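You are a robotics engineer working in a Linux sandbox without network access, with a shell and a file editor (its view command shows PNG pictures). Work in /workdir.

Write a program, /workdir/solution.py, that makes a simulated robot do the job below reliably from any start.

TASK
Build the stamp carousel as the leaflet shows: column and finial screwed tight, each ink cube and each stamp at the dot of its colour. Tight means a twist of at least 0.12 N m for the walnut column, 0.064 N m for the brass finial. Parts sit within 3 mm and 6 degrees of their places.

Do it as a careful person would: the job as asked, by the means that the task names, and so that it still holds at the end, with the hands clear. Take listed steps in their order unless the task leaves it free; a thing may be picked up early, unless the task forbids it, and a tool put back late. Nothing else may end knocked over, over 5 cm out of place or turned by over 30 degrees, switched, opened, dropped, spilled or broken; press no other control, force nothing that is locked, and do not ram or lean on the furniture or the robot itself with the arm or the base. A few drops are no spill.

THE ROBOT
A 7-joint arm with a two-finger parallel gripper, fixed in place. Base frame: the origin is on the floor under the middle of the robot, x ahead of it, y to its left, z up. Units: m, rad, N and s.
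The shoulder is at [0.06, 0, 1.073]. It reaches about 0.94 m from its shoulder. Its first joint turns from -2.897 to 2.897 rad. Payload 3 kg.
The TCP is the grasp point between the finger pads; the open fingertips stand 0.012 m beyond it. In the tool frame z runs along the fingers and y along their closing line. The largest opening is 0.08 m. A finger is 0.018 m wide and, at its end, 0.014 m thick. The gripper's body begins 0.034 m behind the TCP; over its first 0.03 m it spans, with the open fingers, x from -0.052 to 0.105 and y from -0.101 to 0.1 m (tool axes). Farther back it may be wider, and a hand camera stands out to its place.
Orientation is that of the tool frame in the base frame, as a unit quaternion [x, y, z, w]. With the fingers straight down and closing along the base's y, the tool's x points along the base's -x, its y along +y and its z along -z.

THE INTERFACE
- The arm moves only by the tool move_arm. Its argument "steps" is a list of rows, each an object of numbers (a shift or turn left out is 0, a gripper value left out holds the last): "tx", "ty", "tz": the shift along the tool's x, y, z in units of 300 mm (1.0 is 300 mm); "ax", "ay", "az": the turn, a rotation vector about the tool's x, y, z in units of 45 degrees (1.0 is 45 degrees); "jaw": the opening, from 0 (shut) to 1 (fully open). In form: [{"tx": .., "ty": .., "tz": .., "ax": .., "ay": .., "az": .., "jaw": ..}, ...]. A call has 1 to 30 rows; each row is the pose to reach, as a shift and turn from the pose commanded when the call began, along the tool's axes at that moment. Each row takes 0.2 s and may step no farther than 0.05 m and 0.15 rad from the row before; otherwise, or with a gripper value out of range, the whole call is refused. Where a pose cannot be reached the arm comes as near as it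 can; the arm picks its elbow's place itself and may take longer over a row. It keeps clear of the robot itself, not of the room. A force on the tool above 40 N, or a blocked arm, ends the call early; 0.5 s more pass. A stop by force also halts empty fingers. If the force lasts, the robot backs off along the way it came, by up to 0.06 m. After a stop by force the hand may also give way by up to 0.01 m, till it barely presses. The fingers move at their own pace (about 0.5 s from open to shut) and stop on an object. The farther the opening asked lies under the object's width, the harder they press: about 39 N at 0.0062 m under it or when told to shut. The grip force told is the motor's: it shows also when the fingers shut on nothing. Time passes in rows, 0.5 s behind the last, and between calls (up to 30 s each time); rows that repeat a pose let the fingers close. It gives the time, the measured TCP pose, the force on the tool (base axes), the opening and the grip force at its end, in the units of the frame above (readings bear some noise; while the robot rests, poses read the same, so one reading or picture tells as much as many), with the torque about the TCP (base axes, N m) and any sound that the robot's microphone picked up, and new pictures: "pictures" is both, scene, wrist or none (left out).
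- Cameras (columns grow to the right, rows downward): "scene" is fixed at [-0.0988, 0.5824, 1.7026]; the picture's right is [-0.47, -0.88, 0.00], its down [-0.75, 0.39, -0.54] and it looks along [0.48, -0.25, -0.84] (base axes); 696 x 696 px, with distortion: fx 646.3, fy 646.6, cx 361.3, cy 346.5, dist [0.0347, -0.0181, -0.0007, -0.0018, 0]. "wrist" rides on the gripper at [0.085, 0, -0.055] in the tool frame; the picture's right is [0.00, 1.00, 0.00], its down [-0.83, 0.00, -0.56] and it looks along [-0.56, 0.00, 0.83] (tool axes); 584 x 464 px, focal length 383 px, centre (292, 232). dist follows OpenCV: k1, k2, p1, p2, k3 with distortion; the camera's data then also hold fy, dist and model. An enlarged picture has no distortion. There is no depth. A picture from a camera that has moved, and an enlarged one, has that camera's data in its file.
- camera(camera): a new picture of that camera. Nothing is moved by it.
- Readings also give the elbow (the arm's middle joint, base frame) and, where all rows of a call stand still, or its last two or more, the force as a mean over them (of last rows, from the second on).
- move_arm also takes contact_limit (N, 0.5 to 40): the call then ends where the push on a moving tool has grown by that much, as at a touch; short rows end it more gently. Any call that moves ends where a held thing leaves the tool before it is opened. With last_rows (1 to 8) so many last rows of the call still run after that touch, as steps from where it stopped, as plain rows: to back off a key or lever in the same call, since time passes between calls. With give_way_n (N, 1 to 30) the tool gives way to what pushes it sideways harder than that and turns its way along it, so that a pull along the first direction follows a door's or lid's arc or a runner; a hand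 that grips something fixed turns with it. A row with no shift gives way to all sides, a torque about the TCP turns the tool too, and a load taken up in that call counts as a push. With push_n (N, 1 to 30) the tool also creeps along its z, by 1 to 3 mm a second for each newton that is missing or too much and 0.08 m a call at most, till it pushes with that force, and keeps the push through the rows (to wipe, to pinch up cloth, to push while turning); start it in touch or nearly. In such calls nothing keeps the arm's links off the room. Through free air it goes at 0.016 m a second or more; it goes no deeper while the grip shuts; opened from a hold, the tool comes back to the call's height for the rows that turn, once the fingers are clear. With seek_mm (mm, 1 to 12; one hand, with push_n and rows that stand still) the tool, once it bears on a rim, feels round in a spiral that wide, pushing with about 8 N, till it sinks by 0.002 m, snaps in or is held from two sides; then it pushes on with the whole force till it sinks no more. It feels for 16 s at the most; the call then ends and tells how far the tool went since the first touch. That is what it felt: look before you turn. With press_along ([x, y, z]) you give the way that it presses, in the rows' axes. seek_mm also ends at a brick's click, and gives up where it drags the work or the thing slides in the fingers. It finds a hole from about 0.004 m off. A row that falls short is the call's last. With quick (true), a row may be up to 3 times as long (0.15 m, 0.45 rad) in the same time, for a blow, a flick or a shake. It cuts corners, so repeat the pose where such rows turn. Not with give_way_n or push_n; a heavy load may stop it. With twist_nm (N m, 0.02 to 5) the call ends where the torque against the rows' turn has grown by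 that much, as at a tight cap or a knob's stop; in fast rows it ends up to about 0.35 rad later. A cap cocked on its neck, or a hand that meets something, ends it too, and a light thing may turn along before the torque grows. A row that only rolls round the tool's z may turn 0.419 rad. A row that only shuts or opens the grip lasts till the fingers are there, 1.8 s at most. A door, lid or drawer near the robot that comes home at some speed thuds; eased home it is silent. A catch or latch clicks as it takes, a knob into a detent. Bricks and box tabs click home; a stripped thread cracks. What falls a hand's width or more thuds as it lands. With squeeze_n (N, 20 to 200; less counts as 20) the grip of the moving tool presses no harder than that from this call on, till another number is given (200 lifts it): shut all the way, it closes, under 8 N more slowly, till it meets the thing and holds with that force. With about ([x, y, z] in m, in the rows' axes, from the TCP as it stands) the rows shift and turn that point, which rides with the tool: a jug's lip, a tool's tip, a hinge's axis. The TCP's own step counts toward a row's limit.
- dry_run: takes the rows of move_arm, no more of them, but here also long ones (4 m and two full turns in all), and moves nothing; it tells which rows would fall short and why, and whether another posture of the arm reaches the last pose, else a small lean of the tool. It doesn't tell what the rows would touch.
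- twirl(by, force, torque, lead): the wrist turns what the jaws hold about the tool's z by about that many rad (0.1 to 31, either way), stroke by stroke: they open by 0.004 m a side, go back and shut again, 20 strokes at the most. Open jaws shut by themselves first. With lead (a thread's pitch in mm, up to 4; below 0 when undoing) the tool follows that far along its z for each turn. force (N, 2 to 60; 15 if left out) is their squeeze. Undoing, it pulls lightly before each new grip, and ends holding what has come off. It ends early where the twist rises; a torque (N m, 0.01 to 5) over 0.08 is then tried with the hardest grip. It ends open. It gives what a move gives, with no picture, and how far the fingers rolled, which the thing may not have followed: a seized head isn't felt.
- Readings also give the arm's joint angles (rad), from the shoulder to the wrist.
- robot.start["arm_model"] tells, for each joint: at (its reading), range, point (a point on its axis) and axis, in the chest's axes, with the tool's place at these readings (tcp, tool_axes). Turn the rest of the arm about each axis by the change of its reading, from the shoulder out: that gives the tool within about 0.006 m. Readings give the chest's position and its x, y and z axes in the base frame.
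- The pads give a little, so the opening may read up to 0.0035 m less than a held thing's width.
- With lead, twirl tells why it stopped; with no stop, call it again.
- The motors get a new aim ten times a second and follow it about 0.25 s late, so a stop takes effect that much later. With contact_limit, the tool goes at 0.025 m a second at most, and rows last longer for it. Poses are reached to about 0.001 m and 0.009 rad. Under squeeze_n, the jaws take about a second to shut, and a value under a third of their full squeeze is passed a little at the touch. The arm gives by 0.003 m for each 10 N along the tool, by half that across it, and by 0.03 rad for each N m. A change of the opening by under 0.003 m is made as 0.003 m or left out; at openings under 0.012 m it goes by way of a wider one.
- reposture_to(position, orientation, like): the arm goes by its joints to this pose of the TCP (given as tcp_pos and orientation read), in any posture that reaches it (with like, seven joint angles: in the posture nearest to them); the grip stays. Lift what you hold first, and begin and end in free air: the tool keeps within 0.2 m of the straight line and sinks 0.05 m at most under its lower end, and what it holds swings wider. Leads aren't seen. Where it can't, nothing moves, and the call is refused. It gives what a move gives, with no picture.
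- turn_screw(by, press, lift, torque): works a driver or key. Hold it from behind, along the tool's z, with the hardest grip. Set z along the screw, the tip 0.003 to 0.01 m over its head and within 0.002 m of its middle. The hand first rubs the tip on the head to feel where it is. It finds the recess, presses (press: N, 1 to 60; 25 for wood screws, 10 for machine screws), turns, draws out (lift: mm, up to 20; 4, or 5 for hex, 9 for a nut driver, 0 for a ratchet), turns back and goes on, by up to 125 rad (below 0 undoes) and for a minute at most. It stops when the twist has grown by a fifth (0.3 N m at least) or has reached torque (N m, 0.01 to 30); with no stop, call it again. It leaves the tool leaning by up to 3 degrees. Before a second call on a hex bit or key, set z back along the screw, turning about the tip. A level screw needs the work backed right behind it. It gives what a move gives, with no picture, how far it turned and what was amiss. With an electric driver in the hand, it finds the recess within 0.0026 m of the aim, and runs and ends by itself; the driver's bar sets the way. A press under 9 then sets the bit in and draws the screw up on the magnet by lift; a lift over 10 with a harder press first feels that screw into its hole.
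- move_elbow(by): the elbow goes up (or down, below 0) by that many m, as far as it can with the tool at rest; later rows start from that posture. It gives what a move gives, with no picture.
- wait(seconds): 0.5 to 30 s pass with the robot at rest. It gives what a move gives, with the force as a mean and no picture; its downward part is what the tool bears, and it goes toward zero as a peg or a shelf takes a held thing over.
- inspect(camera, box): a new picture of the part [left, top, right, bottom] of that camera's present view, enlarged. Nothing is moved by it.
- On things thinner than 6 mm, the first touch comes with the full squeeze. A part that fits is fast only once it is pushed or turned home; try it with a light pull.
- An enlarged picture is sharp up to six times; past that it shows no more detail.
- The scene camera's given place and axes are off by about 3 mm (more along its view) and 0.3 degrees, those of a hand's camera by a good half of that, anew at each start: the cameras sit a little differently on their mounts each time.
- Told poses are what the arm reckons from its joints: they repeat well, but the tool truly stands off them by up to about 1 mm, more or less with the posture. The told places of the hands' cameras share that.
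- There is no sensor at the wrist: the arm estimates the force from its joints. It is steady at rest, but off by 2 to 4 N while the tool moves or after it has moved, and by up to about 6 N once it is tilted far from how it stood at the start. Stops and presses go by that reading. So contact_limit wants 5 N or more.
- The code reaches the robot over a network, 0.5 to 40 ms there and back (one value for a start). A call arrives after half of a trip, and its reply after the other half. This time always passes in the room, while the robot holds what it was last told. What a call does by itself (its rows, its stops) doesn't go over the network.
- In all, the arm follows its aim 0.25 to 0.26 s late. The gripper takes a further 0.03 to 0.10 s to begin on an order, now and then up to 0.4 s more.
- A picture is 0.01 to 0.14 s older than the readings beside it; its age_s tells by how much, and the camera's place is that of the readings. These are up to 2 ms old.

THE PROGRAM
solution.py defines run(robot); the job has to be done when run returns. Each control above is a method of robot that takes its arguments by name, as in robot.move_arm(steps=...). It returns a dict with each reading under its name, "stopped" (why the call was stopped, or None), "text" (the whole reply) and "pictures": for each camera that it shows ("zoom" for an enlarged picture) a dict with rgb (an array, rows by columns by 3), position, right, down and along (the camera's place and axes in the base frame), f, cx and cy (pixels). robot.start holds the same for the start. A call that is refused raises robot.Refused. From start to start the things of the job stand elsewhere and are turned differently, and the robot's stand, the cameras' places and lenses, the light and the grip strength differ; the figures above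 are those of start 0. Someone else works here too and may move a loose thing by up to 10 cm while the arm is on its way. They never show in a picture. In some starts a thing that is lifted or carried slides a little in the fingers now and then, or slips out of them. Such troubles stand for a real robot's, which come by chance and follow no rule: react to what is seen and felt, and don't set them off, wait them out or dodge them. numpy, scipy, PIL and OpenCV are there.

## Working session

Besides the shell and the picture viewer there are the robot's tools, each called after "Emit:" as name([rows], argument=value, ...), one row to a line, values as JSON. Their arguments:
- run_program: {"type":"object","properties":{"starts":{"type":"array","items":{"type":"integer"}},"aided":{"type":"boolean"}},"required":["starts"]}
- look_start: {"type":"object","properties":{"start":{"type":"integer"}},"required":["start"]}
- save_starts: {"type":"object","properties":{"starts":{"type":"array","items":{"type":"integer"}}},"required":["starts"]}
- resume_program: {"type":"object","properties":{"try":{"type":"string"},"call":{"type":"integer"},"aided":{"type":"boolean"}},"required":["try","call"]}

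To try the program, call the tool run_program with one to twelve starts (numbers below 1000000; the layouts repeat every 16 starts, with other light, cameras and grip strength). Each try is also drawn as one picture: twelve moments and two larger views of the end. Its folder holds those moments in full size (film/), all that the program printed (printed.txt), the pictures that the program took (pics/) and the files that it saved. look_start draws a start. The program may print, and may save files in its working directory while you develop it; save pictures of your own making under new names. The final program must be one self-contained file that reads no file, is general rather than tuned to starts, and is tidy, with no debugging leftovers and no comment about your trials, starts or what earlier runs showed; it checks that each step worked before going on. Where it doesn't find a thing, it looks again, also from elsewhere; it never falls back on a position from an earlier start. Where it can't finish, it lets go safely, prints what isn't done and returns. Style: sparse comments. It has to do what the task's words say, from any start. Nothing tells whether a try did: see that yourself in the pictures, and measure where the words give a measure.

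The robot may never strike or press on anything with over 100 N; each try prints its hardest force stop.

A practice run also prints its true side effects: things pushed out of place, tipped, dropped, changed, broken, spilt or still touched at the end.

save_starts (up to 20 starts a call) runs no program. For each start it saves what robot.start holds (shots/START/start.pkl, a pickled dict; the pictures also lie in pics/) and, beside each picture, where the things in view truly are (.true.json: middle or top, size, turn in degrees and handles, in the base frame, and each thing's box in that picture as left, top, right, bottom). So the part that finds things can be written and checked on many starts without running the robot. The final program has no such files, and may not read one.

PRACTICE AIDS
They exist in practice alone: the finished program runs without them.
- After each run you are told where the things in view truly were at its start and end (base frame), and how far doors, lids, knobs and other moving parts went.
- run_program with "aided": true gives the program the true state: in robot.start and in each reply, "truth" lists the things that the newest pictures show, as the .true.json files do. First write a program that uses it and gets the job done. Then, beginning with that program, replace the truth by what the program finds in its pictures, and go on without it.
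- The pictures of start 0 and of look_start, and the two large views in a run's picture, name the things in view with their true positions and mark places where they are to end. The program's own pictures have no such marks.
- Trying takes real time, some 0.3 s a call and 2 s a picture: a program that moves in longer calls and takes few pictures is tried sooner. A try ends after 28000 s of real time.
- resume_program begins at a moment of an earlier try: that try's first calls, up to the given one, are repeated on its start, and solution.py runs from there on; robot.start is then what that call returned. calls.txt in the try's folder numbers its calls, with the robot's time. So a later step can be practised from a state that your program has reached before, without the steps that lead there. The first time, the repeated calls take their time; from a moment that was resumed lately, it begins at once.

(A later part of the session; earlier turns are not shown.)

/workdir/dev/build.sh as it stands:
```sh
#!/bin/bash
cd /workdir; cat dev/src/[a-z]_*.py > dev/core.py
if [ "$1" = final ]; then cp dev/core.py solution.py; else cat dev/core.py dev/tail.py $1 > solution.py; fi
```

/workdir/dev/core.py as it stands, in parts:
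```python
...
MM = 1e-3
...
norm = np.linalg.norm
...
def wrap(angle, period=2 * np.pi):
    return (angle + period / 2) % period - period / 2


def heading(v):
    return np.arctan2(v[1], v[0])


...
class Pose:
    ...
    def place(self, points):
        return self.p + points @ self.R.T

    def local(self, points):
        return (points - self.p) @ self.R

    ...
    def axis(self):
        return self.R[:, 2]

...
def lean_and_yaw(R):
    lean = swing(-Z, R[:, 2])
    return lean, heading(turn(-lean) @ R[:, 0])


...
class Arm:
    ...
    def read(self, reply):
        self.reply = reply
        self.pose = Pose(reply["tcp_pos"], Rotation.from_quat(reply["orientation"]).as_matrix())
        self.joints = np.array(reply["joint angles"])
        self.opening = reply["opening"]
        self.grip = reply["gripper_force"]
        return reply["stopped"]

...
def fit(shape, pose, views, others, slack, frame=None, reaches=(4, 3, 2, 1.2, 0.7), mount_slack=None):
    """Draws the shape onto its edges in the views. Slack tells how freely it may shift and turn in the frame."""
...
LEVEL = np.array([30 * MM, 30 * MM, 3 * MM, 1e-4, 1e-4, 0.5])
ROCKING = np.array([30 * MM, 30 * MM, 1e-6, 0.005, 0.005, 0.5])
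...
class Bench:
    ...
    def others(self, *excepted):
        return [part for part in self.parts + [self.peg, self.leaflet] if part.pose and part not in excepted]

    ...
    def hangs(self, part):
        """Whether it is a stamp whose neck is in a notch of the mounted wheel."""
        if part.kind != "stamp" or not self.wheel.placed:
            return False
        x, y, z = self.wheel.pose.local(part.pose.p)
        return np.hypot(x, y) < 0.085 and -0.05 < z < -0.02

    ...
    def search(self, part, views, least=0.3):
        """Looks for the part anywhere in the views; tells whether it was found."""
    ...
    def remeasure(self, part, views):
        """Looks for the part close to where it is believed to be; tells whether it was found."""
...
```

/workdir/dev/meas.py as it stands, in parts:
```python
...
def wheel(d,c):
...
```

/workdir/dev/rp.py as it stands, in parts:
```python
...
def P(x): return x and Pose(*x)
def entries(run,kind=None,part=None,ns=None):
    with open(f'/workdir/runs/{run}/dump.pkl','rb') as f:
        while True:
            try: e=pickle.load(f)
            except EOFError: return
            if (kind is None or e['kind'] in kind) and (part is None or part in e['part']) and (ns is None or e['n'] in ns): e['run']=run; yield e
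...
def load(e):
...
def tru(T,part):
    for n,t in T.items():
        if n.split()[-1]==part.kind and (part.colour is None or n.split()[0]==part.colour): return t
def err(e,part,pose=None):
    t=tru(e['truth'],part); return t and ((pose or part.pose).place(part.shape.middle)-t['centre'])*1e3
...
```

View /workdir/start0/pics/000_scene.png

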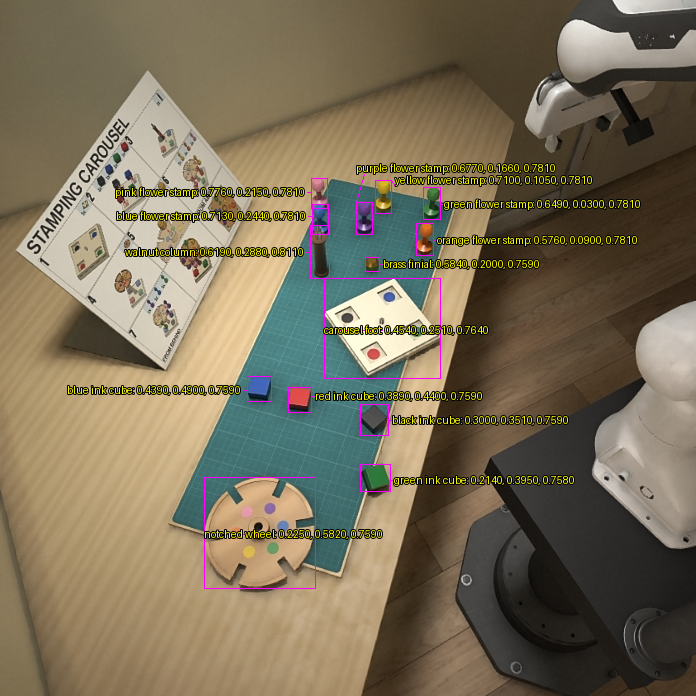

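```bash
cd /workdir && ls -la dev | head -80; ls runs | head -40; ls pics | head; ls /tmp/*.png /tmp/*.jpg 2>/dev/null | head -80
```

```text
total 17508
drwxr-xr-x 4 agent agent    4096 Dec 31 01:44 .
drwxr-xr-x 7 agent agent    4096 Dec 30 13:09 ..
-rw-r--r-- 1 agent agent   81882 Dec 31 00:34 a1.pk
-rw-r--r-- 1 agent agent   83901 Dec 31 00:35 a2.pk
-rw-r--r-- 1 agent agent 5343943 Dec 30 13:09 all.png
-rw-r--r-- 1 agent agent   81882 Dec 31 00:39 b1.pk
-rw-r--r-- 1 agent agent   83901 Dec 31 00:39 b2.pk
-rwxr-xr-x 1 agent agent     170 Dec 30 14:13 build.sh
-rw-r--r-- 1 agent agent     562 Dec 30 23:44 chk.py
-rw-r--r-- 1 agent agent     616 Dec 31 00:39 cmp.py
-rw-r--r-- 1 agent agent    2958 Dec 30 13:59 colstat.py
-rw-r--r-- 1 agent agent   87619 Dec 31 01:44 core.py
-rw-r--r-- 1 agent agent    1494 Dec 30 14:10 d2.py
-rw-r--r-- 1 agent agent     557 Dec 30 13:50 data.py
-rw-r--r-- 1 agent agent    1300 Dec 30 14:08 dbg.py
-rw-r--r-- 1 agent agent     244 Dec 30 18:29 ed.py
-rw-r--r-- 1 agent agent   87619 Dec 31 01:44 final_v1.py
-rw-r--r-- 1 agent agent     202 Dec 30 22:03 k1.txt
-rw-r--r-- 1 agent agent     261 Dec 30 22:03 k2.txt
-rwxr-xr-x 1 agent agent     214 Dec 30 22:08 kin.sh
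-rw-r--r-- 1 agent agent 2821776 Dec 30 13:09 leaf.png
-rw-r--r-- 1 agent agent     976 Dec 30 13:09 leaf.py
-rwxr-xr-x 1 agent agent     201 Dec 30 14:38 lg
-rw-r--r-- 1 agent agent    2833 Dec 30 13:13 lib0.py
-rw-r--r-- 1 agent agent    2998 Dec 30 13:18 lib1.py
-rw-r--r-- 1 agent agent    6668 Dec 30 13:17 meas.py
-rw-r--r-- 1 agent agent    2199 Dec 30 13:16 meas2.py
-rw-r--r-- 1 agent agent    1480 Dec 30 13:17 meas3.py
-rw-r--r-- 1 agent agent     742 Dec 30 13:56 mont.py
-rw-r--r-- 1 agent agent    1423 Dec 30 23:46 o1.txt
-rw-r--r-- 1 agent agent    2202 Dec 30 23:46 o2.txt
-rw-r--r-- 1 agent agent     802 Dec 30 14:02 off.py
-rw-r--r-- 1 agent agent  390358 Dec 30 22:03 p1.prof
-rw-r--r-- 1 agent agent    2506 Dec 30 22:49 rp.py
drwxr-xr-x 2 agent agent    4096 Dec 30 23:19 src
drwxr-xr-x 2 agent agent    4096 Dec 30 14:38 src_v1
-rwxr-xr-x 1 agent agent     288 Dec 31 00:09 sum.sh
-rw-r--r-- 1 agent agent    2291 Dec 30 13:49 survey_tail.py
-rw-r--r-- 1 agent agent  132695 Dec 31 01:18 t.jpg
-rw-r--r-- 1 agent agent 1043460 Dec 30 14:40 t.png
-rw-r--r-- 1 agent agent  284664 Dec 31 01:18 t1.jpg
-rw-r--r-- 1 agent agent     338 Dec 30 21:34 t1.py
-rw-r--r-- 1 agent agent  728445 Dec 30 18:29 t1237.png
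-rw-r--r-- 1 agent agent  697617 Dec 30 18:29 t1385.png
-rw-r--r-- 1 agent agent   61416 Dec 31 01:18 t2.jpg
-rw-r--r-- 1 agent agent 2001153 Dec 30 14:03 t2.png
-rw-r--r-- 1 agent agent 1739206 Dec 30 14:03 t3.png
-rw-r--r-- 1 agent agent 1329546 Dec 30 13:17 t4.png
-rw-r--r-- 1 agent agent  594214 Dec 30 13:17 t5.png
-rw-r--r-- 1 agent agent     671 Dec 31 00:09 t_ang.py
-rw-r--r-- 1 agent agent     678 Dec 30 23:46 t_blk.py
-rw-r--r-- 1 agent agent    1112 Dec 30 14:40 t_close.py
-rw-r--r-- 1 agent agent     430 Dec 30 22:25 t_col.py
-rw-r--r-- 1 agent agent    1096 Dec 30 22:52 t_dbg.py
-rw-r--r-- 1 agent agent     763 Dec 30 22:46 t_err.py
-rw-r--r-- 1 agent agent    1461 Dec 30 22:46 t_err2.py
-rw-r--r-- 1 agent agent    1203 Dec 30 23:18 t_fin.py
-rw-r--r-- 1 agent agent    4398 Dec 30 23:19 t_kin.py
-rw-r--r-- 1 agent agent     984 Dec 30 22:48 t_leaf.py
-rw-r--r-- 1 agent agent     986 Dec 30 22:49 t_leaf2.py
-rw-r--r-- 1 agent agent    1447 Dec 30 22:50 t_pl.py
-rw-r--r-- 1 agent agent     389 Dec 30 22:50 t_pl2.py
-rw-r--r-- 1 agent agent    1816 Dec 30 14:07 t_plan.py
-rw-r--r-- 1 agent agent     546 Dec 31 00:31 t_rem.py
-rw-r--r-- 1 agent agent    2123 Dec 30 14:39 t_survey.py
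-rw-r--r-- 1 agent agent     315 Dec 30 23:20 t_wh.py
-rw-r--r-- 1 agent agent     524 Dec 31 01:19 t_x.py
-rw-r--r-- 1 agent agent    6150 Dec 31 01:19 tail.py
-rw-r--r-- 1 agent agent     538 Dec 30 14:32 x_push.py
-rw-r--r-- 1 agent agent     737 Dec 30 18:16 x_still.py
002_start0
003_start15
004_start1
005_start2
006_start2
007_start2
008_start2
009_start1
010_start0
010_start14
010_start17
010_start20
010_start29
010_start3
010_start6
010_start9
011_start2
011_start9
012_start2
013_start2
013_start9
014_start9
015_start1
015_start14
015_start3
015_start5
016_start1
016_start14
016_start3
016_start4
017_start1
017_start10
017_start14
017_start2
018_start14
019_start11
019_start12
019_start13
019_start2
019_start7
/tmp/m.jpg
/tmp/red.png
/tmp/sv0.png
/tmp/sv14.png
/tmp/sv17.png
/tmp/sv20.png
/tmp/sv29.png
/tmp/sv3.png
/tmp/sv6.png
/tmp/sv9.png
```

View /workdir/dev/leaf.png

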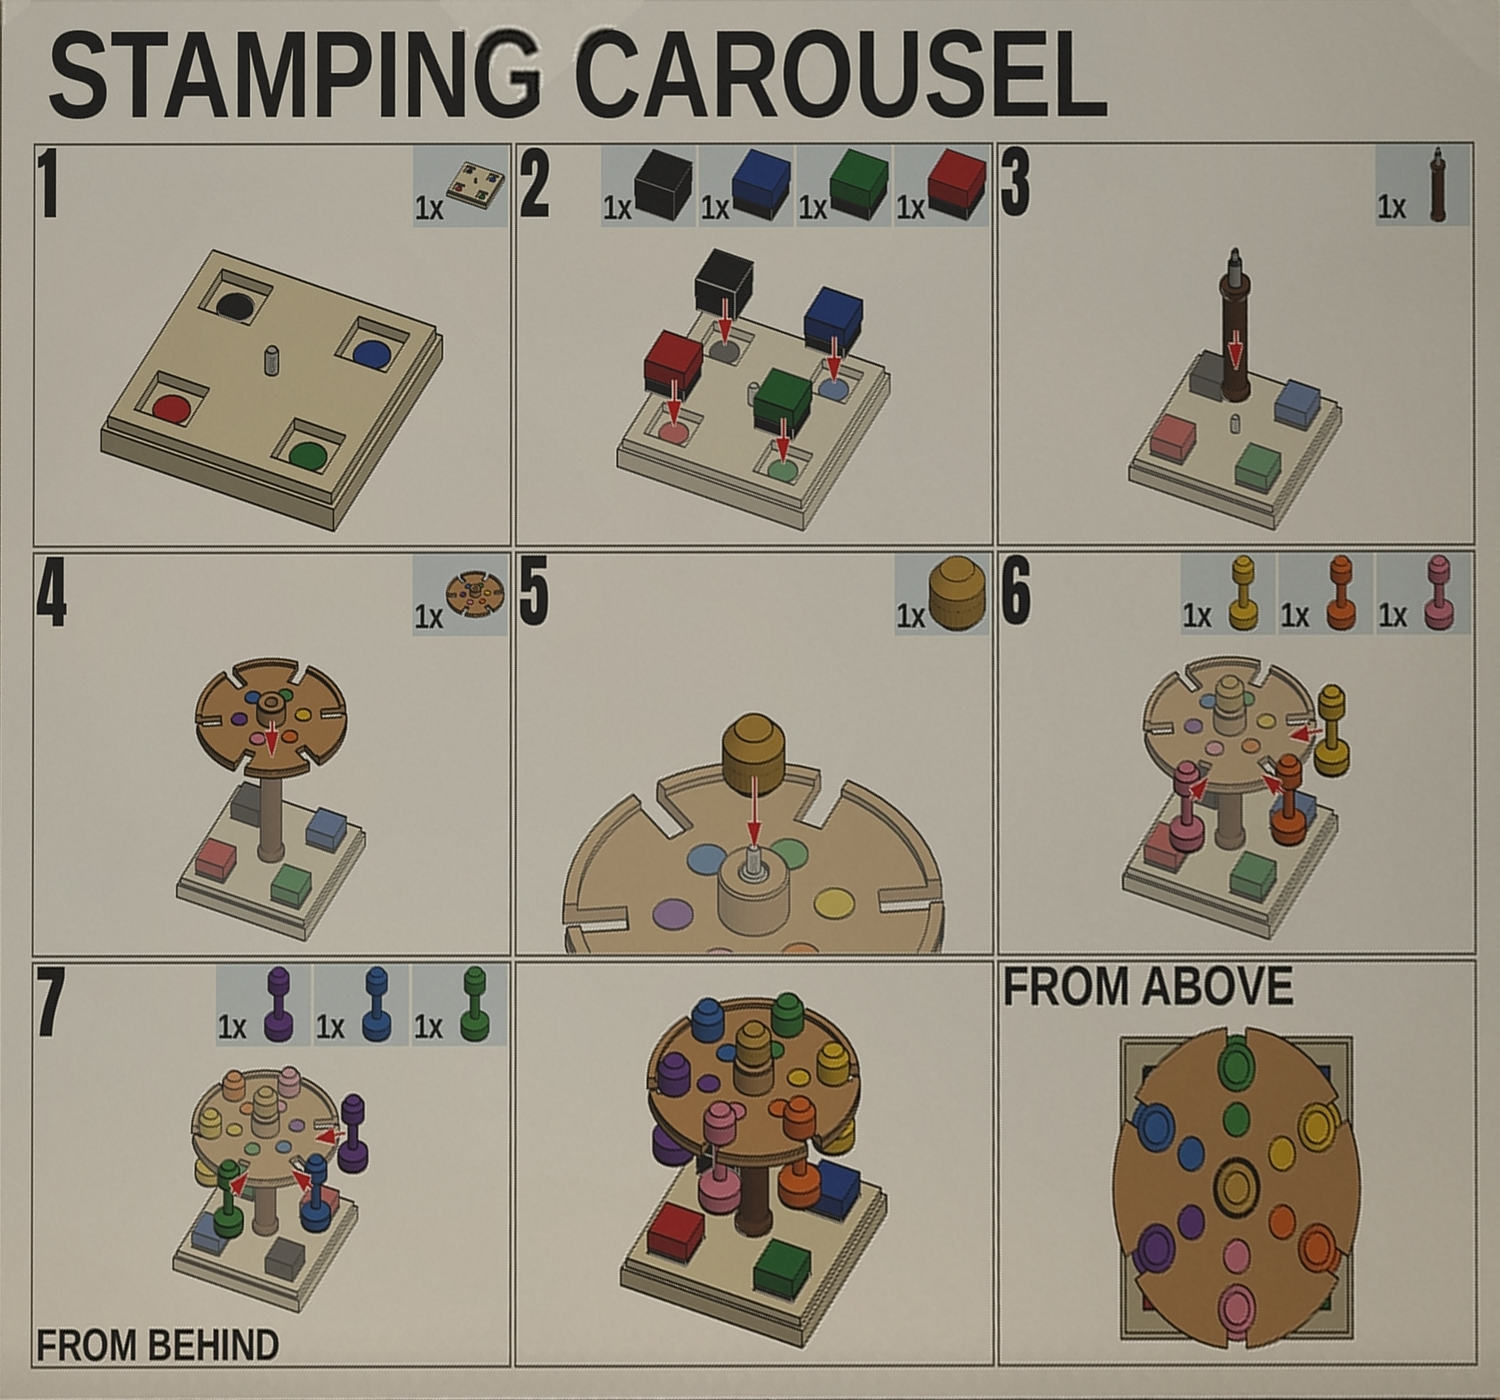

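```bash
cd /workdir && cat dev/leaf.py; cat dev/rp.py; ls runs/002_start0 runs/002_start0/pics | head -60; cat runs/002_start0/solution.py | head -80
```

```text
import cv2, numpy as np, json
d='runs/002_start0/pics/'
def K(j): return np.array([[j['f'],0,j['cx']],[0,j['f'],j['cy']],[0,0,1]])
j1=json.load(open(d+'001_zoom.json'))
src=np.float32([[39,415],[324,25],[549,301],[360,673]])
W,H=1500,1400
dst=np.float32([[0,0],[W,0],[W,H],[0,H]])
Hm=cv2.getPerspectiveTransform(src,dst)
out=cv2.warpPerspective(cv2.imread(d+'001_zoom.png'),Hm,(W,H),flags=cv2.INTER_CUBIC)
for i in (2,3,4,5):
    j=json.load(open(d+'%03d_zoom.json'%i)); im=cv2.imread(d+'%03d_zoom.png'%i)
    M=Hm@K(j1)@np.linalg.inv(K(j))
    w=cv2.warpPerspective(im,M,(W,H),flags=cv2.INTER_CUBIC); m=cv2.warpPerspective(np.ones(im.shape[:2],np.uint8),M,(W,H),flags=cv2.INTER_NEAREST)
    m=cv2.erode(m,np.ones((7,7)))>0
    out[m]=w[m]
cv2.imwrite('dev/leaf.png',out)
ims=[cv2.resize(cv2.imread(f'shots/{s}/pics/000_scene.png'),(464,464),interpolation=cv2.INTER_AREA) for s in range(16)]
cv2.imwrite('dev/all.png',np.vstack([np.hstack(ims[i*4:i*4+4]) for i in range(4)]))
import sys,time,pickle,glob; sys.path[:0]=['/workdir/dev']
from core import *; from mont import *
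from PIL import Image
np.set_printoptions(precision=1,suppress=True,linewidth=160)
def P(x): return x and Pose(*x)
def entries(run,kind=None,part=None,ns=None):
    with open(f'/workdir/runs/{run}/dump.pkl','rb') as f:
        while True:
            try: e=pickle.load(f)
            except EOFError: return
            if (kind is None or e['kind'] in kind) and (part is None or part in e['part']) and (ns is None or e['n'] in ns): e['run']=run; yield e
import functools
@functools.cache
def files(run):
    calls=[int(l.split()[0]) for l in open(f'/workdir/runs/{run}/calls.txt') if l.split()[-1] in('camera','inspect')]
    fs=sorted(glob.glob(f'/workdir/runs/{run}/pics/*.png'),key=lambda f:int(f.split('/')[-1].split('_')[0]))[2:]
    assert len(fs)==len(calls),(len(fs),len(calls))
    return dict(zip(calls,fs))
def load(e):
    B=Bench(e['shoulder']); B.board=P(e['board'])
    for p in B.parts+[B.peg,B.leaflet]:
        if p.name in e['parts']: p.pose,p.placed=P(e['parts'][p.name][0]),e['parts'][p.name][1]
    cams={}
    for n,(g,c) in e['cams'].items(): cams[n]=Camera(n,None); cams[n].gains=g; cams[n].correction=P(c)
    V=[]
    for v in e['views']:
        f=files(e['run'])[v['call']]
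        V.append(View(dict(v,rgb=np.array(Image.open(f).convert('RGB'))),cams[v['cam']],v['fingers'] and (v['fingers'][0],P(v['fingers'][1]))))
    return B,next(p for p in B.parts if p.name==e['part']),V
def tru(T,part):
    for n,t in T.items():
        if n.split()[-1]==part.kind and (part.colour is None or n.split()[0]==part.colour): return t
def err(e,part,pose=None):
    t=tru(e['truth'],part); return t and ((pose or part.pose).place(part.shape.middle)-t['centre'])*1e3
def draw(view,items,others=(),k=1):
    im=cv2.resize(view.picture['rgb'],None,fx=k,fy=k,interpolation=cv2.INTER_CUBIC).copy()
    for shape,pose in items:
        Q,_,_=outline(view,shape,pose,others)
        for x,y in (view.project(Q)+.5)*k-.5: cv2.circle(im,(int(round(x*8)),int(round(y*8))),6,(255,0,255),-1,cv2.LINE_AA,3)
    return im
def ims(run,names,cols=2,size=(584,464)):
    out=[]
    for n in names:
        im=np.array(Image.open(glob.glob(f'/workdir/runs/{run}/v{n}*')[0]))
        out+=[im[:,i:i+584] for i in range(0,im.shape[1],584)]
    mont(out,cols,size,path='/workdir/dev/t.jpg')
if __name__=='__main__': ims(sys.argv[1],sys.argv[3:],int(sys.argv[2]),(584,464) if int(sys.argv[2])<3 else (420,334))
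runs/002_start0:
calls.txt
film
film.png
pics
printed.txt
solution.py

runs/002_start0/pics:
000_scene.json
000_scene.png
000_wrist.json
000_wrist.png
001_zoom.json
001_zoom.png
002_zoom.json
002_zoom.png
003_zoom.json
003_zoom.png
004_zoom.json
004_zoom.png
005_zoom.json
005_zoom.png
006_zoom.json
006_zoom.png
007_zoom.json
007_zoom.png
008_zoom.json
008_zoom.png
import pickle
def run(robot):
    print({k:v for k,v in robot.start.items() if k!='pictures'})
    print([m for m in dir(robot) if not m.startswith('__')])
    r=robot.inspect(camera='scene', box=[10,60,290,380])
    print(r['text'])
    r=robot.inspect(camera='scene', box=[20,190,160,330])
    r=robot.inspect(camera='scene', box=[80,80,220,220])
    r=robot.inspect(camera='scene', box=[130,160,270,300])
    r=robot.inspect(camera='scene', box=[80,230,220,370])
    r=robot.inspect(camera='scene', box=[300,160,450,310])
    r=robot.inspect(camera='scene', box=[310,260,450,400])
    r=robot.inspect(camera='scene', box=[190,460,330,600])
    print({k:v for k,v in r.items() if k!='pictures'})
    print({k:(v if k!='rgb' else v.shape) for k,v in r['pictures']['zoom'].items()})
```

```bash
cd /workdir && ls runs | tail -n +30 | tr '\n' ' '; cat > dev/t_rad.py <<'E'
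from rp import *
import multiprocessing as mp
def one(run):
    out=[]
    try: es=list(entries(run,['rem'],'stamp'))
    except Exception as ex: return out
    for e in es:
        if len(e['views'])<2 or not e['truth']: continue
        try: B,part,V=load(e)
        except Exception: continue
        if not B.wheel.placed or not B.hangs(part): continue
        ts,tw=tru(e['truth'],part),tru(e['truth'],B.wheel)
        if not ts or not tw or ts['centre'][2]<0.85: continue
        if not B.remeasure(part,V): continue
        home=B.home(part); miss=(home.local(part.middle)-part.shape.middle)*1e3
        t=(np.array(ts['centre'])-tw['centre'])[:2]*1e3
        out.append((run,e['n'],part.colour,miss[0],miss[1],miss[2],norm(t)-60, (err(e,B.wheel)@home.R)[0],(err(e,part)@home.R)[0],err(e,B.wheel)[2]))
    return out
if __name__=='__main__':
    import os
    runs=[r for r in sorted(os.listdir('/workdir/runs')) if '015'<=r[:3]<='019' and os.path.exists(f'/workdir/runs/{r}/dump.pkl')]
    with mp.Pool(4) as p: R=sum(p.map(one,runs),[])
    pickle.dump(R,open('/tmp/rad.pk','wb'))
    A=np.array([r[3:] for r in R]); print(len(A))
    np.set_printoptions(precision=2)
    print('meas rad,tan,z, true rad, wheel err rad, stamp err rad, wheel z err'); print(A.mean(0),A.std(0))
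    d=A[:,0]-A[:,3]; print('meas-true',d.mean(),d.std())
    for r in R:
        if abs(r[6])>1.6 or abs(r[3])>1.6: print(r[:3],np.round(r[3:],1))
E
nproc; cd dev && time python t_rad.py
```

```text
016_start4 017_start1 017_start10 017_start14 017_start2 018_start14 019_start11 019_start12 019_start13 019_start2 019_start7 019_start8 020_start32 020_start33 020_start34 020_start35 020_start36 020_start37 020_start38 020_start39 021_start40 021_start41 021_start42 021_start43 021_start44 021_start45 021_start46 021_start47 022_start1000 022_start10009 022_start11010 022_start12011 022_start2001 022_start3002 022_start4003 022_start5004 022_start6005 022_start7006 022_start8007 022_start9008 023_start13012 023_start14013 023_start15014 023_start16015 023_start17000 023_start18001 023_start19003 023_start5004 024_start20000 024_start21009 024_start22018 024_start23027 024_start24036 024_start25045 024_start26054 024_start27063 025_start28072 025_start29081 025_start30090 025_start31099 025_start32108 025_start33117 025_start34126 025_start35135 2
170
meas rad,tan,z, true rad, wheel err rad, stamp err rad, wheel z err
[ 0.02  0.03 -0.15 -0.06 -0.06  0.03  0.23] [0.88 0.83 0.52 0.93 0.74 0.51 0.43]
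meas-true 0.08117344466679421 0.5972000442756823
('015_start1', 556, 'purple') [-0.9  1.5  0.5 -1.8 -1.  -0.   0.1]
('015_start3', 417, 'orange') [-1.2  0.1 -1.2 -2.2 -1.7 -0.7 -0.6]
('015_start3', 527, 'blue') [0.5 0.9 0.3 1.9 1.7 0.4 0.4]
('015_start3', 658, 'pink') [-1.6 -0.1  0.1 -1.7  0.1  0.2  0.4]
('016_start14', 545, 'orange') [-1.3 -0.2 -1.2 -1.8 -0.   0.4 -0.7]
('016_start14', 622, 'purple') [ 3.1  2.2  0.4  1.4 -2.2 -0.4  0.3]
('016_start14', 632, 'purple') [ 3.   2.2 -1.7  1.4 -2.2 -0.6  0.3]
('016_start14', 638, 'purple') [ 2.9  2.   0.1  1.4 -2.2 -0.6  0.3]
('016_start14', 645, 'purple') [ 3.2  2.1  0.2  1.4 -2.2 -0.4  0.3]
('016_start14', 676, 'purple') [-0.1  1.4 -0.1 -1.9 -2.1 -0.3  0.3]
('016_start14', 784, 'green') [0.7 0.2 0.6 2.3 2.  0.4 0.3]
('016_start3', 461, 'orange') [-0.4  0.6 -1.2 -1.8 -1.7 -0.2  0.2]
('016_start3', 575, 'blue') [ 1.5  1.5 -0.   1.9  0.8  0.5  1.2]
('016_start3', 662, 'orange') [-2.1  1.6 -0.9 -1.8 -0.3 -0.6  1.2]
('016_start3', 662, 'blue') [ 2.8 -0.  -0.4  2.3  0.3  0.9  1.2]
('016_start4', 654, 'yellow') [-2.1  0.7  0.2 -1.9  0.2  0.1  0.4]
('017_start1', 550, 'pink') [-1.1  1.5 -0.1 -2.1 -0.8  0.1  0.3]
('019_start11', 950, 'green') [-1.3 -1.   0.3 -1.8 -0.4  0.1  0.1]
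('019_start11', 960, 'green') [-1.1 -0.9 -0.3 -1.8 -0.6  0.1  0.1]
('019_start13', 622, 'orange') [-0.6 -0.  -1.2 -1.8 -0.9  0.4 -0.8]
('019_start13', 919, 'purple') [-1.  -1.5 -0.8 -1.7  0.2  0.9  0.2]
('019_start7', 847, 'yellow') [ 1.4  0.2 -0.2  1.6  0.4  0.2 -0.2]
real	0m53.314s
user	1m39.173s
sys	0m1.220s
```

```bash
cd /workdir && python - <<'E'
import glob,re,numpy as np
rows=[]
for f in sorted(glob.glob('runs/02[0-3]_*/log.txt')):
    seen=set()
    for l in open(f):
        m=re.search(r'home\? (\w+) (\w+) stamp \[(.*)\]',l)
        if m:
            rows.append((m[2] not in seen,m[2],m[1]=='True',*map(float,m[3].split()))); seen.add(m[2])
for first in (True,False):
    A=np.array([r[3:] for r in rows if r[0]==first and abs(r[3])<6 and abs(r[5])<6])
    print(first,len(A),A.mean(0).round(2),A.std(0).round(2),np.percentile(A[:,0],[1,5,50,95,99]).round(1))
for c in ("yellow", "orange", "pink", "purple", "blue", "green"):
    A=np.array([r[3:] for r in rows if r[0] and r[1]==c and abs(r[3])<6 and abs(r[5])<6]); print(c,A.mean(0).round(2),A.std(0).round(2))
E
W=150 dev/lg 023_start19003 | grep -A14 "STEP install orange"
```

```text
True 215 [-0.25  0.02  0.1 ] [0.68 0.65 0.52] [-2.1 -1.4 -0.2  0.7  1.1]
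False 219 [-0.22  0.05 -0.35] [0.87 1.42 0.58] [-2.2 -1.8 -0.2  1.1  2. ]
yellow [-0.   -0.09  0.21] [0.54 0.68 0.36]
orange [-0.5   0.32 -0.77] [0.53 0.53 0.44]
pink [-0.3   0.16  0.15] [0.82 0.6  0.37]
purple [-0.25 -0.28  0.34] [0.68 0.49 0.23]
blue [-0.19  0.22  0.32] [0.52 0.65 0.31]
green [-0.27 -0.23  0.35] [0.8  0.66 0.33]
 455 870.4 STEP install orange stamp
 465 889.4 see orange stamp e0.80 c0.88 [526.5 491.5 782.7] t0.0 y8.7
 465 889.4 take orange stamp 53 [0. 0.] aside 0 lean 0
 475 903.1 opening 0.0229 21.6
 479 907.6 load orange stamp e0.83 d [-0.1 -0.4 0.8] rot [0.3 -0.1 0.1] p [-0.5 -0.4 61.4] 
 480 907.6 see wheel e0.77 c0.72 [312.5 581.9 873. ] t0.0 y103.1
 489 922.8 move_arm [369.2 564.9 882.6] F [-0.3, -0.4, 1.8] op 0.0229 ['stopped in row 9: TOUCH'] q [0.4 0.7 0.7 1.8 -0.6 0.9 -1.4]
 489 922.8 lowered to -1.3
 500 937.9 see wheel e0.64 c1.00 [312.2 582.1 873. ] t0.1 y103.1
 500 937.9 see orange stamp e0.56 c0.72 [369.3 565.3 853.6] t0.0 y84.8
 500 937.9 home? True orange stamp [-0.5 0.5 -1.4]
 500 937.9 STEP install pink stamp
 509 951.8 see pink stamp e0.76 c0.90 [624.2 656.2 783. ] t0.0 y0.3
 509 951.8 take pink stamp 53 [0. 20.] aside 0 lean 20
 519 966.6 opening 0.0229 21.7
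```

```bash
cd /workdir && cat > dev/t_rad2.py <<'E'
from rp import *
import multiprocessing as mp
def one(run):
    out=[]
    es=list(entries(run,['rem']))
    for i,e in enumerate(es):
        if e['part']!='wheel' or len(e['views'])!=1 or not e['parts']['brass finial'][1] or not e['truth']: continue
        nxt=[x for x in es[i+1:i+3] if 'stamp' in x['part'] and len(x['views'])==2]
        if not nxt or len(es[i+1]['views'])!=2: continue
        try: B,wheel,V=load(e)
        except Exception: continue
        st=next(p for p in B.stamps if p.name==nxt[0]['part'])
        ts,tw=tru(nxt[0]['truth'],st),tru(nxt[0]['truth'],wheel)
        if not ts or not tw or abs(ts['centre'][2]-0.853)>0.002: continue
        old=wheel.pose
        if not B.remeasure(wheel,V): continue
        R=B.home(st).R; oth=B.others(wheel,B.peg)
        res=[]
        for slack in (ROCKING,LEVEL,np.array([30*MM,30*MM,3*MM,0.02,0.02,0.5])):
            p=fit(wheel.shape,wheel.pose,V,oth,slack,reaches=(3,2,1.2,0.7,0.5))
            res.append(((old.p-p.p)@R*1e3)[[0,2]])
        t=(np.array(ts['centre'])-tw['centre'])[:2]*1e3
        yaw=np.degrees(wrap(lean_and_yaw(P(e['tool']).R)[1]-heading(R[:,0])))
        out.append((run,e['n'],st.colour,norm(t)-60,*np.concatenate(res),((old.place(wheel.shape.middle)-tw['centre'])@R)[0]*1e3,yaw))
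    return out
if __name__=='__main__':
    import os
    runs=[r for r in sorted(os.listdir('/workdir/runs')) if '015'<=r[:3]<='019' and os.path.exists(f'/workdir/runs/{r}/dump.pkl')]
    with mp.Pool(2) as p: R=sum(p.map(one,runs),[])
    A=np.array([r[3:] for r in R]); print(len(A))
    np.set_printoptions(precision=2)
    print(A.mean(0),A.std(0))
    for k in (1,3,5,7):
        d=A[:,0]-A[:,k]; print(k,'resid',d.mean().round(2),d.std().round(2),'corr',np.corrcoef(A[:,0],A[:,k])[0,1].round(2))
    for r in R:
        if abs(r[3])>1.3: print(r[:3],np.round(r[3:],1))
E
cd dev && time python t_rad2.py; ls ../runs/019_start8 | grep -i "wheel\|stamp" | sed -n 18,32p
```

```text
54
[-0.02  0.47 -0.   -0.34 -0.45 -0.39 -0.46 -0.17  0.26] [ 0.76  0.84  0.    0.53  0.42  0.46  0.4   0.77 11.96]
1 resid -0.5 1.19 corr -0.11
3 resid 0.31 0.84 corr 0.18
5 resid 0.37 0.8 corr 0.21
7 resid 0.14 0.78 corr 0.48
('017_start1', 537, 'pink') [-2.1  1.3 -0.  -0.2 -0.7 -0.3 -0.8 -1.2  1. ]
('019_start11', 602, 'orange') [-1.5  0.6 -0.  -0.6 -0.7 -0.6 -0.7 -2.3 -0.8]
('019_start11', 932, 'green') [ -1.8   0.2  -0.   -0.7  -0.5  -0.4  -0.5  -1.2 -39.6]
('019_start13', 600, 'orange') [-1.8  0.1 -0.  -1.  -0.7 -1.  -0.7 -1.1  0.4]
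('019_start13', 694, 'purple') [-1.5  2.4 -0.   0.3 -1.1 -0.  -1.1  0.5  1. ]
v0616_rem_pink_stamp.jpg
v0630_load_pink_stamp.jpg
v0631_rem_wheel.jpg
v0651_rem_pink_stamp.jpg
v0651_rem_wheel.jpg
v0660_rem_purple_stamp.jpg
v0674_load_purple_stamp.jpg
v0675_rem_wheel.jpg
v0706_rem_purple_stamp.jpg
v0706_rem_wheel.jpg
v0715_rem_blue_stamp.jpg
v0727_load_blue_stamp.jpg
v0728_rem_wheel.jpg
v0766_rem_blue_stamp.jpg
v0766_rem_wheel.jpg
real	0m27.387s
user	0m49.805s
sys	0m0.186s
```

```bash
cd /workdir && python - <<'E'
import re
s=open('dev/t_rad2.py').read()
s=s.replace("out.append((run,e['n'],st.colour,norm(t)-60,*np.concatenate(res),((old.place(wheel.shape.middle)-tw['centre'])@R)[0]*1e3,yaw))",
"""sp=P(es[i+1]['parts'][st.name][0]); trk=((sp.place(Z*0.046)-old.p)@R)[0]*1e3-60; tilt=(sp.axis@R)[0]
        out.append((run,e['n'],st.colour,norm(t)-60,*np.concatenate(res),((old.place(wheel.shape.middle)-tw['centre'])@R)[0]*1e3,trk,tilt*100))""")
s=s[:s.index("    for k in (1,3,5,7)")]+"""    pickle.dump(R,open('/tmp/rad2.pk','wb'))
    for k in (1,3,5,7):
        p=A[:,k]+A[:,8]; d=A[:,0]-p; print(k,'resid',d.mean().round(2),d.std().round(2),'corr',np.corrcoef(A[:,0],p)[0,1].round(2))
    print(np.corrcoef(A.T)[0].round(2))
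    for r in R: print(r[:3],np.round(r[3:],1))
"""
open('dev/t_rad2.py','w').write(s)
E
cd dev && python t_rad2.py 2>&1 | grep -v Warn
```

```text
54
[-0.02  0.47 -0.   -0.34 -0.45 -0.39 -0.46 -0.17  0.06  0.04] [0.76 0.84 0.   0.53 0.42 0.46 0.4  0.77 0.44 0.27]
1 resid -0.56 1.0 corr 0.16
3 resid 0.25 0.66 corr 0.55
5 resid 0.31 0.65 corr 0.55
7 resid 0.08 0.72 corr 0.64
[ 1.   -0.11  0.14  0.18  0.22  0.21  0.23  0.48  0.5  -0.1 ]
('017_start1', 417, 'yellow') [-0.1 -0.4 -0.  -1.  -0.5 -1.  -0.5  0.1 -0.1 -0. ]
('017_start1', 499, 'orange') [-0.5 -0.1 -0.  -0.4 -0.3 -0.5 -0.3 -0.5  0.3  0.1]
('017_start1', 537, 'pink') [-2.1  1.3 -0.  -0.2 -0.7 -0.3 -0.8 -1.2 -0.7  0.3]
('017_start1', 567, 'purple') [ 0.2  2.1 -0.  -0.4 -1.2 -0.3 -1.2  0.2  0.2 -0.1]
('017_start1', 610, 'blue') [ 0.4 -0.  -0.  -1.3 -0.9 -1.2 -0.9 -0.4  1.  -0.5]
('017_start1', 654, 'green') [ 0.1  0.6 -0.  -0.7 -0.7 -0.8 -0.6  0.2  0.3  0.3]
('017_start10', 368, 'yellow') [ 0.  -0.1 -0.  -0.9 -0.5 -0.9 -0.5 -0.7  0.4  0.2]
('017_start10', 405, 'orange') [ 0.   0.1 -0.  -0.3 -0.3 -0.3 -0.3 -0.2  0.1 -0. ]
('017_start10', 466, 'pink') [ 0.1  0.3 -0.  -0.5 -0.4 -0.7 -0.5  0.3  0.2  0.2]
('017_start10', 507, 'purple') [ 0.4  1.5 -0.  -0.1 -0.8 -0.1 -0.7  0.5  0.3  0.4]
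('017_start10', 549, 'blue') [-0.   0.1 -0.  -0.2 -0.2 -0.1 -0.2  0.4  0.3 -0.3]
('017_start10', 591, 'green') [ 0.3 -0.2 -0.  -0.7 -0.4 -0.7 -0.5 -0.2  0.7  0.3]
('017_start14', 643, 'yellow') [ 0.2 -0.5 -0.  -0.6 -0.  -0.6 -0.   0.4  0.1 -0. ]
('017_start14', 682, 'orange') [-0.9 -0.2  0.   0.2  0.3  0.2  0.3 -1.2 -0.1  0.4]
('017_start14', 724, 'pink') [ 1.1  0.8 -0.   0.7 -0.1  0.1 -0.4 -1.3 -0.2 -0.1]
('017_start14', 757, 'purple') [ 0.9  1.6 -0.   1.5 -0.1  1.3 -0.2  1.1  0.2 -0.4]
('017_start14', 793, 'blue') [ 0.8 -0.8  0.  -0.5  0.2 -0.5  0.2  0.1  0.  -0.2]
('017_start14', 832, 'green') [ 0.7 -0.9  0.  -0.3  0.5 -0.3  0.5  0.   0.4 -0.1]
('019_start11', 552, 'yellow') [-0.6  1.  -0.  -0.6 -0.8 -0.6 -0.8 -0.8  0.1  0.2]
('019_start11', 602, 'orange') [-1.5  0.6 -0.  -0.6 -0.7 -0.6 -0.7 -2.3 -0.2 -0.5]
('019_start11', 749, 'pink') [-0.3  1.3 -0.  -0.4 -0.8 -0.6 -1.  -0.2 -0.1  0.4]
('019_start11', 788, 'purple') [-0.5  1.6 -0.  -0.3 -1.  -0.3 -0.9  0.9 -0.2 -0.5]
('019_start11', 873, 'blue') [-0.2  0.5 -0.  -0.2 -0.4 -0.3 -0.4  1.7  0.   0.2]
('019_start11', 932, 'green') [-1.8  0.2 -0.  -0.7 -0.5 -0.4 -0.5 -1.2  0.  -0.1]
('019_start12', 748, 'yellow') [-0.5 -0.2 -0.  -0.4 -0.2 -0.5 -0.2 -0.3 -0.1  0.1]
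('019_start12', 803, 'orange') [ 0.5 -0.4  0.  -0.2  0.2 -0.1  0.1 -1.7 -0.3  0. ]
('019_start12', 870, 'pink') [-0.7  0.8 -0.   0.2 -0.3 -0.2 -0.4 -0.4 -0.2  0.1]
('019_start12', 917, 'purple') [ 0.2  1.1 -0.   0.7 -0.2  0.7 -0.2  0.7  0.3  0.4]
('019_start12', 967, 'blue') [ 0.3 -1.2  0.  -0.2  0.5 -0.2  0.4  0.1  0.4 -0.3]
('019_start12', 1026, 'green') [ 0.  -0.6  0.  -0.   0.5  0.   0.5 -0.9  0.4  0.1]
('019_start13', 549, 'yellow') [ 1.   0.7 -0.  -0.1 -0.5 -0.1 -0.5  0.5  0.1 -0. ]
('019_start13', 600, 'orange') [-1.8  0.1 -0.  -1.  -0.7 -1.  -0.7 -1.1 -0.5 -0. ]
('019_start13', 647, 'pink') [-0.   1.4 -0.  -0.5 -0.9 -0.6 -1.  -0.8 -0.1  0.2]
('019_start13', 694, 'purple') [-1.5  2.4 -0.   0.3 -1.1 -0.  -1.1  0.5 -2.2  0.3]
('019_start13', 752, 'blue') [ 0.8  0.4 -0.  -0.4 -0.6 -0.4 -0.6  0.4  0.3  0.4]
('019_start13', 886, 'green') [ 0.5  0.4 -0.  -0.7 -0.6 -0.7 -0.6  0.4  0.6 -0.2]
('019_start2', 522, 'yellow') [ 1.1  0.6 -0.   0.2 -0.3  0.1 -0.3  1.   0.5  0.3]
('019_start2', 578, 'orange') [-0.3  0.1 -0.  -0.3 -0.3 -0.3 -0.3  0.1  0.1  0. ]
('019_start2', 626, 'pink') [ 0.4  1.5 -0.   0.1 -0.7  0.  -0.7  0.5  0.  -0.1]
('019_start2', 669, 'purple') [ 0.2  2.  -0.  -0.  -1.   0.2 -0.8  0.1  0.  -0.2]
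('019_start2', 731, 'blue') [ 0.1  0.1 -0.  -0.3 -0.3 -0.2 -0.3 -0.2  0.3 -0.1]
('019_start2', 795, 'green') [ 0.4 -0.1 -0.  -0.2 -0.1 -0.2 -0.1  0.2 -0.  -0.1]
('019_start7', 559, 'yellow') [ 1.2  0.3 -0.  -0.4 -0.6 -0.4 -0.6  0.5 -0.1  0.1]
('019_start7', 614, 'orange') [-0.9 -0.2 -0.  -1.4 -0.7 -1.5 -0.7 -0.9  0.4 -0.3]
('019_start7', 660, 'pink') [-0.5  0.9 -0.  -1.  -0.9 -0.7 -0.8 -1.5  0.4  0.1]
('019_start7', 707, 'purple') [-0.3  1.4 -0.   0.9 -0.3  0.1 -0.6 -0.1 -0.5 -0.1]
('019_start7', 764, 'blue') [-0.5 -0.6 -0.  -0.9 -0.2 -0.9 -0.2 -1.3 -0.1  0.4]
('019_start7', 821, 'green') [ 0.9  0.2 -0.  -0.9 -0.7 -1.  -0.7 -0.2  0.1  0.2]
('019_start8', 502, 'yellow') [ 0.9  0.4 -0.  -1.  -0.7 -1.  -0.7 -0.1  0.7 -0.2]
('019_start8', 552, 'orange') [ 0.   1.5 -0.  -0.9 -1.1 -0.8 -1.1 -0.4  0.4  0.5]
('019_start8', 631, 'pink') [-0.8  0.8 -0.  -0.8 -0.8 -0.9 -0.9 -0.3 -0.2  0.4]
('019_start8', 675, 'purple') [ 0.4  2.1 -0.   0.  -1.   0.1 -0.9  0.9 -0.3 -0.6]
('019_start8', 728, 'blue') [ 0.  -0.5  0.  -0.2  0.1 -0.4  0.1 -0.3  0.3  0.3]
('019_start8', 792, 'green') [ 0.7 -0.2 -0.  -0.6 -0.3 -0.7 -0.2  0.1 -0.1  0.2]
```

```bash
cd /workdir && python - <<'E'
import pickle,numpy as np
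R=pickle.load(open('/tmp/rad2.pk','rb')); A=np.array([r[3:] for r in R])
y=A[:,0]
for cols in ([8],[8,3],[8,5],[8,5,9],[8,5,7]):
    M=np.c_[np.ones(len(y)),A[:,cols]]; c=np.linalg.lstsq(M,y,rcond=None)[0]; print(cols,c.round(2),(y-M@c).std().round(2))
E
dev/build.sh
```

```text
[8] [-0.08  0.84] 0.66
[8, 3] [0.09 1.03 0.52] 0.6
[8, 5] [0.12 0.94 0.51] 0.61
[8, 5, 9] [ 0.12  0.94  0.51 -0.02] 0.61
[8, 5, 7] [0.09 0.84 0.27 0.38] 0.55
```

Emit:
run_program(starts=[35135,24036], aided=true)

```text
start 35135: the program ran to its end; ended at 1267 s after 718 calls; force stops 0; side effects: none; picture: runs/026_start35135/film.png
truly, at the start (base frame, m): carousel foot middle [0.546, -0.064, 0.764], turned -90.0 degrees; red ink cube middle [0.482, 0.102, 0.759], turned 142.0 degrees; green ink cube middle [0.441, 0.146, 0.759], turned -96.0 degrees; blue ink cube middle [0.621, 0.071, 0.759], turned -82.0 degrees; black ink cube middle [0.408, 0.08, 0.759], turned 102.0 degrees; notched wheel middle [0.568, 0.257, 0.759], turned 91.0 degrees; pink flower stamp middle [0.62, -0.402, 0.781], turned -26.0 degrees; orange flower stamp middle [0.456, -0.279, 0.781], turned -90.0 degrees; yellow flower stamp middle [0.505, -0.347, 0.781], turned 143.0 degrees; green flower stamp middle [0.451, -0.369, 0.781], turned -90.0 degrees; blue flower stamp middle [0.661, -0.296, 0.781], turned -166.0 degrees; purple flower stamp middle [0.536, -0.284, 0.781], turned -90.0 degrees; walnut column middle [0.606, -0.199, 0.811], turned -90.0 degrees; brass finial middle [0.503, -0.234, 0.759], turned 5.0 degrees; teal craft board middle [0.536, -0.064, 0.751], turned -90.0 degrees
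truly, at the end (base frame, m): carousel foot middle [0.546, -0.064, 0.764], turned -90.0 degrees; red ink cube middle [0.503, -0.02, 0.771], turned 90.0 degrees; green ink cube middle [0.502, -0.108, 0.771], turned 179.0 degrees; blue ink cube middle [0.59, -0.107, 0.771], turned -180.0 degrees; black ink cube middle [0.59, -0.02, 0.771], turned 89.0 degrees; notched wheel middle [0.547, -0.064, 0.872], turned -106.0 degrees; pink flower stamp middle [0.491, -0.046, 0.853], turned -60.0 degrees; orange flower stamp middle [0.504, -0.105, 0.853], turned -55.0 degrees; yellow flower stamp middle [0.561, -0.122, 0.853], turned -112.0 degrees; green flower stamp middle [0.604, -0.081, 0.853], turned 74.0 degrees; blue flower stamp middle [0.59, -0.023, 0.853], turned 81.0 degrees; purple flower stamp middle [0.534, -0.006, 0.853], turned 178.0 degrees; walnut column middle [0.546, -0.064, 0.829], turned -44.0 degrees; brass finial middle [0.546, -0.064, 0.893], turned 5.0 degrees; teal craft board middle [0.536, -0.064, 0.751], turned -90.0 degrees
The carousel is built.

start 24036: the program ran to its end; ended at 1401 s after 819 calls; force stops 0; side effects: none; picture: runs/026_start24036/film.png
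truly, at the start (base frame, m): carousel foot middle [0.24, 0.511, 0.764], turned 0.0 degrees; red ink cube middle [0.105, 0.516, 0.759], turned 8.0 degrees; green ink cube middle [0.047, 0.396, 0.759], turned 95.0 degrees; blue ink cube middle [0.105, 0.586, 0.759], turned 8.0 degrees; black ink cube middle [0.115, 0.383, 0.759], turned -140.0 degrees; notched wheel middle [-0.11, 0.586, 0.759], turned -135.0 degrees; pink flower stamp middle [0.55, 0.576, 0.781], turned 0.0 degrees; orange flower stamp middle [0.461, 0.414, 0.781], turned -44.0 degrees; yellow flower stamp middle [0.573, 0.457, 0.781], turned -33.0 degrees; green flower stamp middle [0.542, 0.311, 0.753], turned 152.0 degrees; blue flower stamp middle [0.437, 0.605, 0.781], turned 42.0 degrees; purple flower stamp middle [0.443, 0.497, 0.781], turned 125.0 degrees; walnut column middle [0.375, 0.571, 0.811], turned 0.0 degrees; brass finial middle [0.39, 0.385, 0.759], turned -82.0 degrees; teal craft board middle [0.24, 0.501, 0.751], turned 0.0 degrees
truly, at the end (base frame, m): carousel foot middle [0.241, 0.511, 0.764], turned 0.0 degrees; red ink cube middle [0.197, 0.466, 0.771], turned -1.0 degrees; green ink cube middle [0.285, 0.466, 0.771], turned 89.0 degrees; blue ink cube middle [0.284, 0.554, 0.771], turned -91.0 degrees; black ink cube middle [0.197, 0.555, 0.771], turned 180.0 degrees; notched wheel middle [0.24, 0.511, 0.872], turned -41.0 degrees; pink flower stamp middle [0.2, 0.467, 0.853], turned -44.0 degrees; orange flower stamp middle [0.258, 0.454, 0.853], turned -27.0 degrees; yellow flower stamp middle [0.298, 0.5, 0.853], turned 45.0 degrees; green flower stamp middle [0.281, 0.556, 0.853], turned 67.0 degrees; blue flower stamp middle [0.221, 0.567, 0.853], turned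 -176.0 degrees; purple flower stamp middle [0.182, 0.523, 0.853], turned 20.0 degrees; walnut column middle [0.241, 0.511, 0.829], turned 49.0 degrees; brass finial middle [0.241, 0.511, 0.893], turned -2.0 degrees; teal craft board middle [0.241, 0.501, 0.751], turned 0.0 degrees
Mishap: the brass finial slipped out of the fingers
The carousel is built.
```

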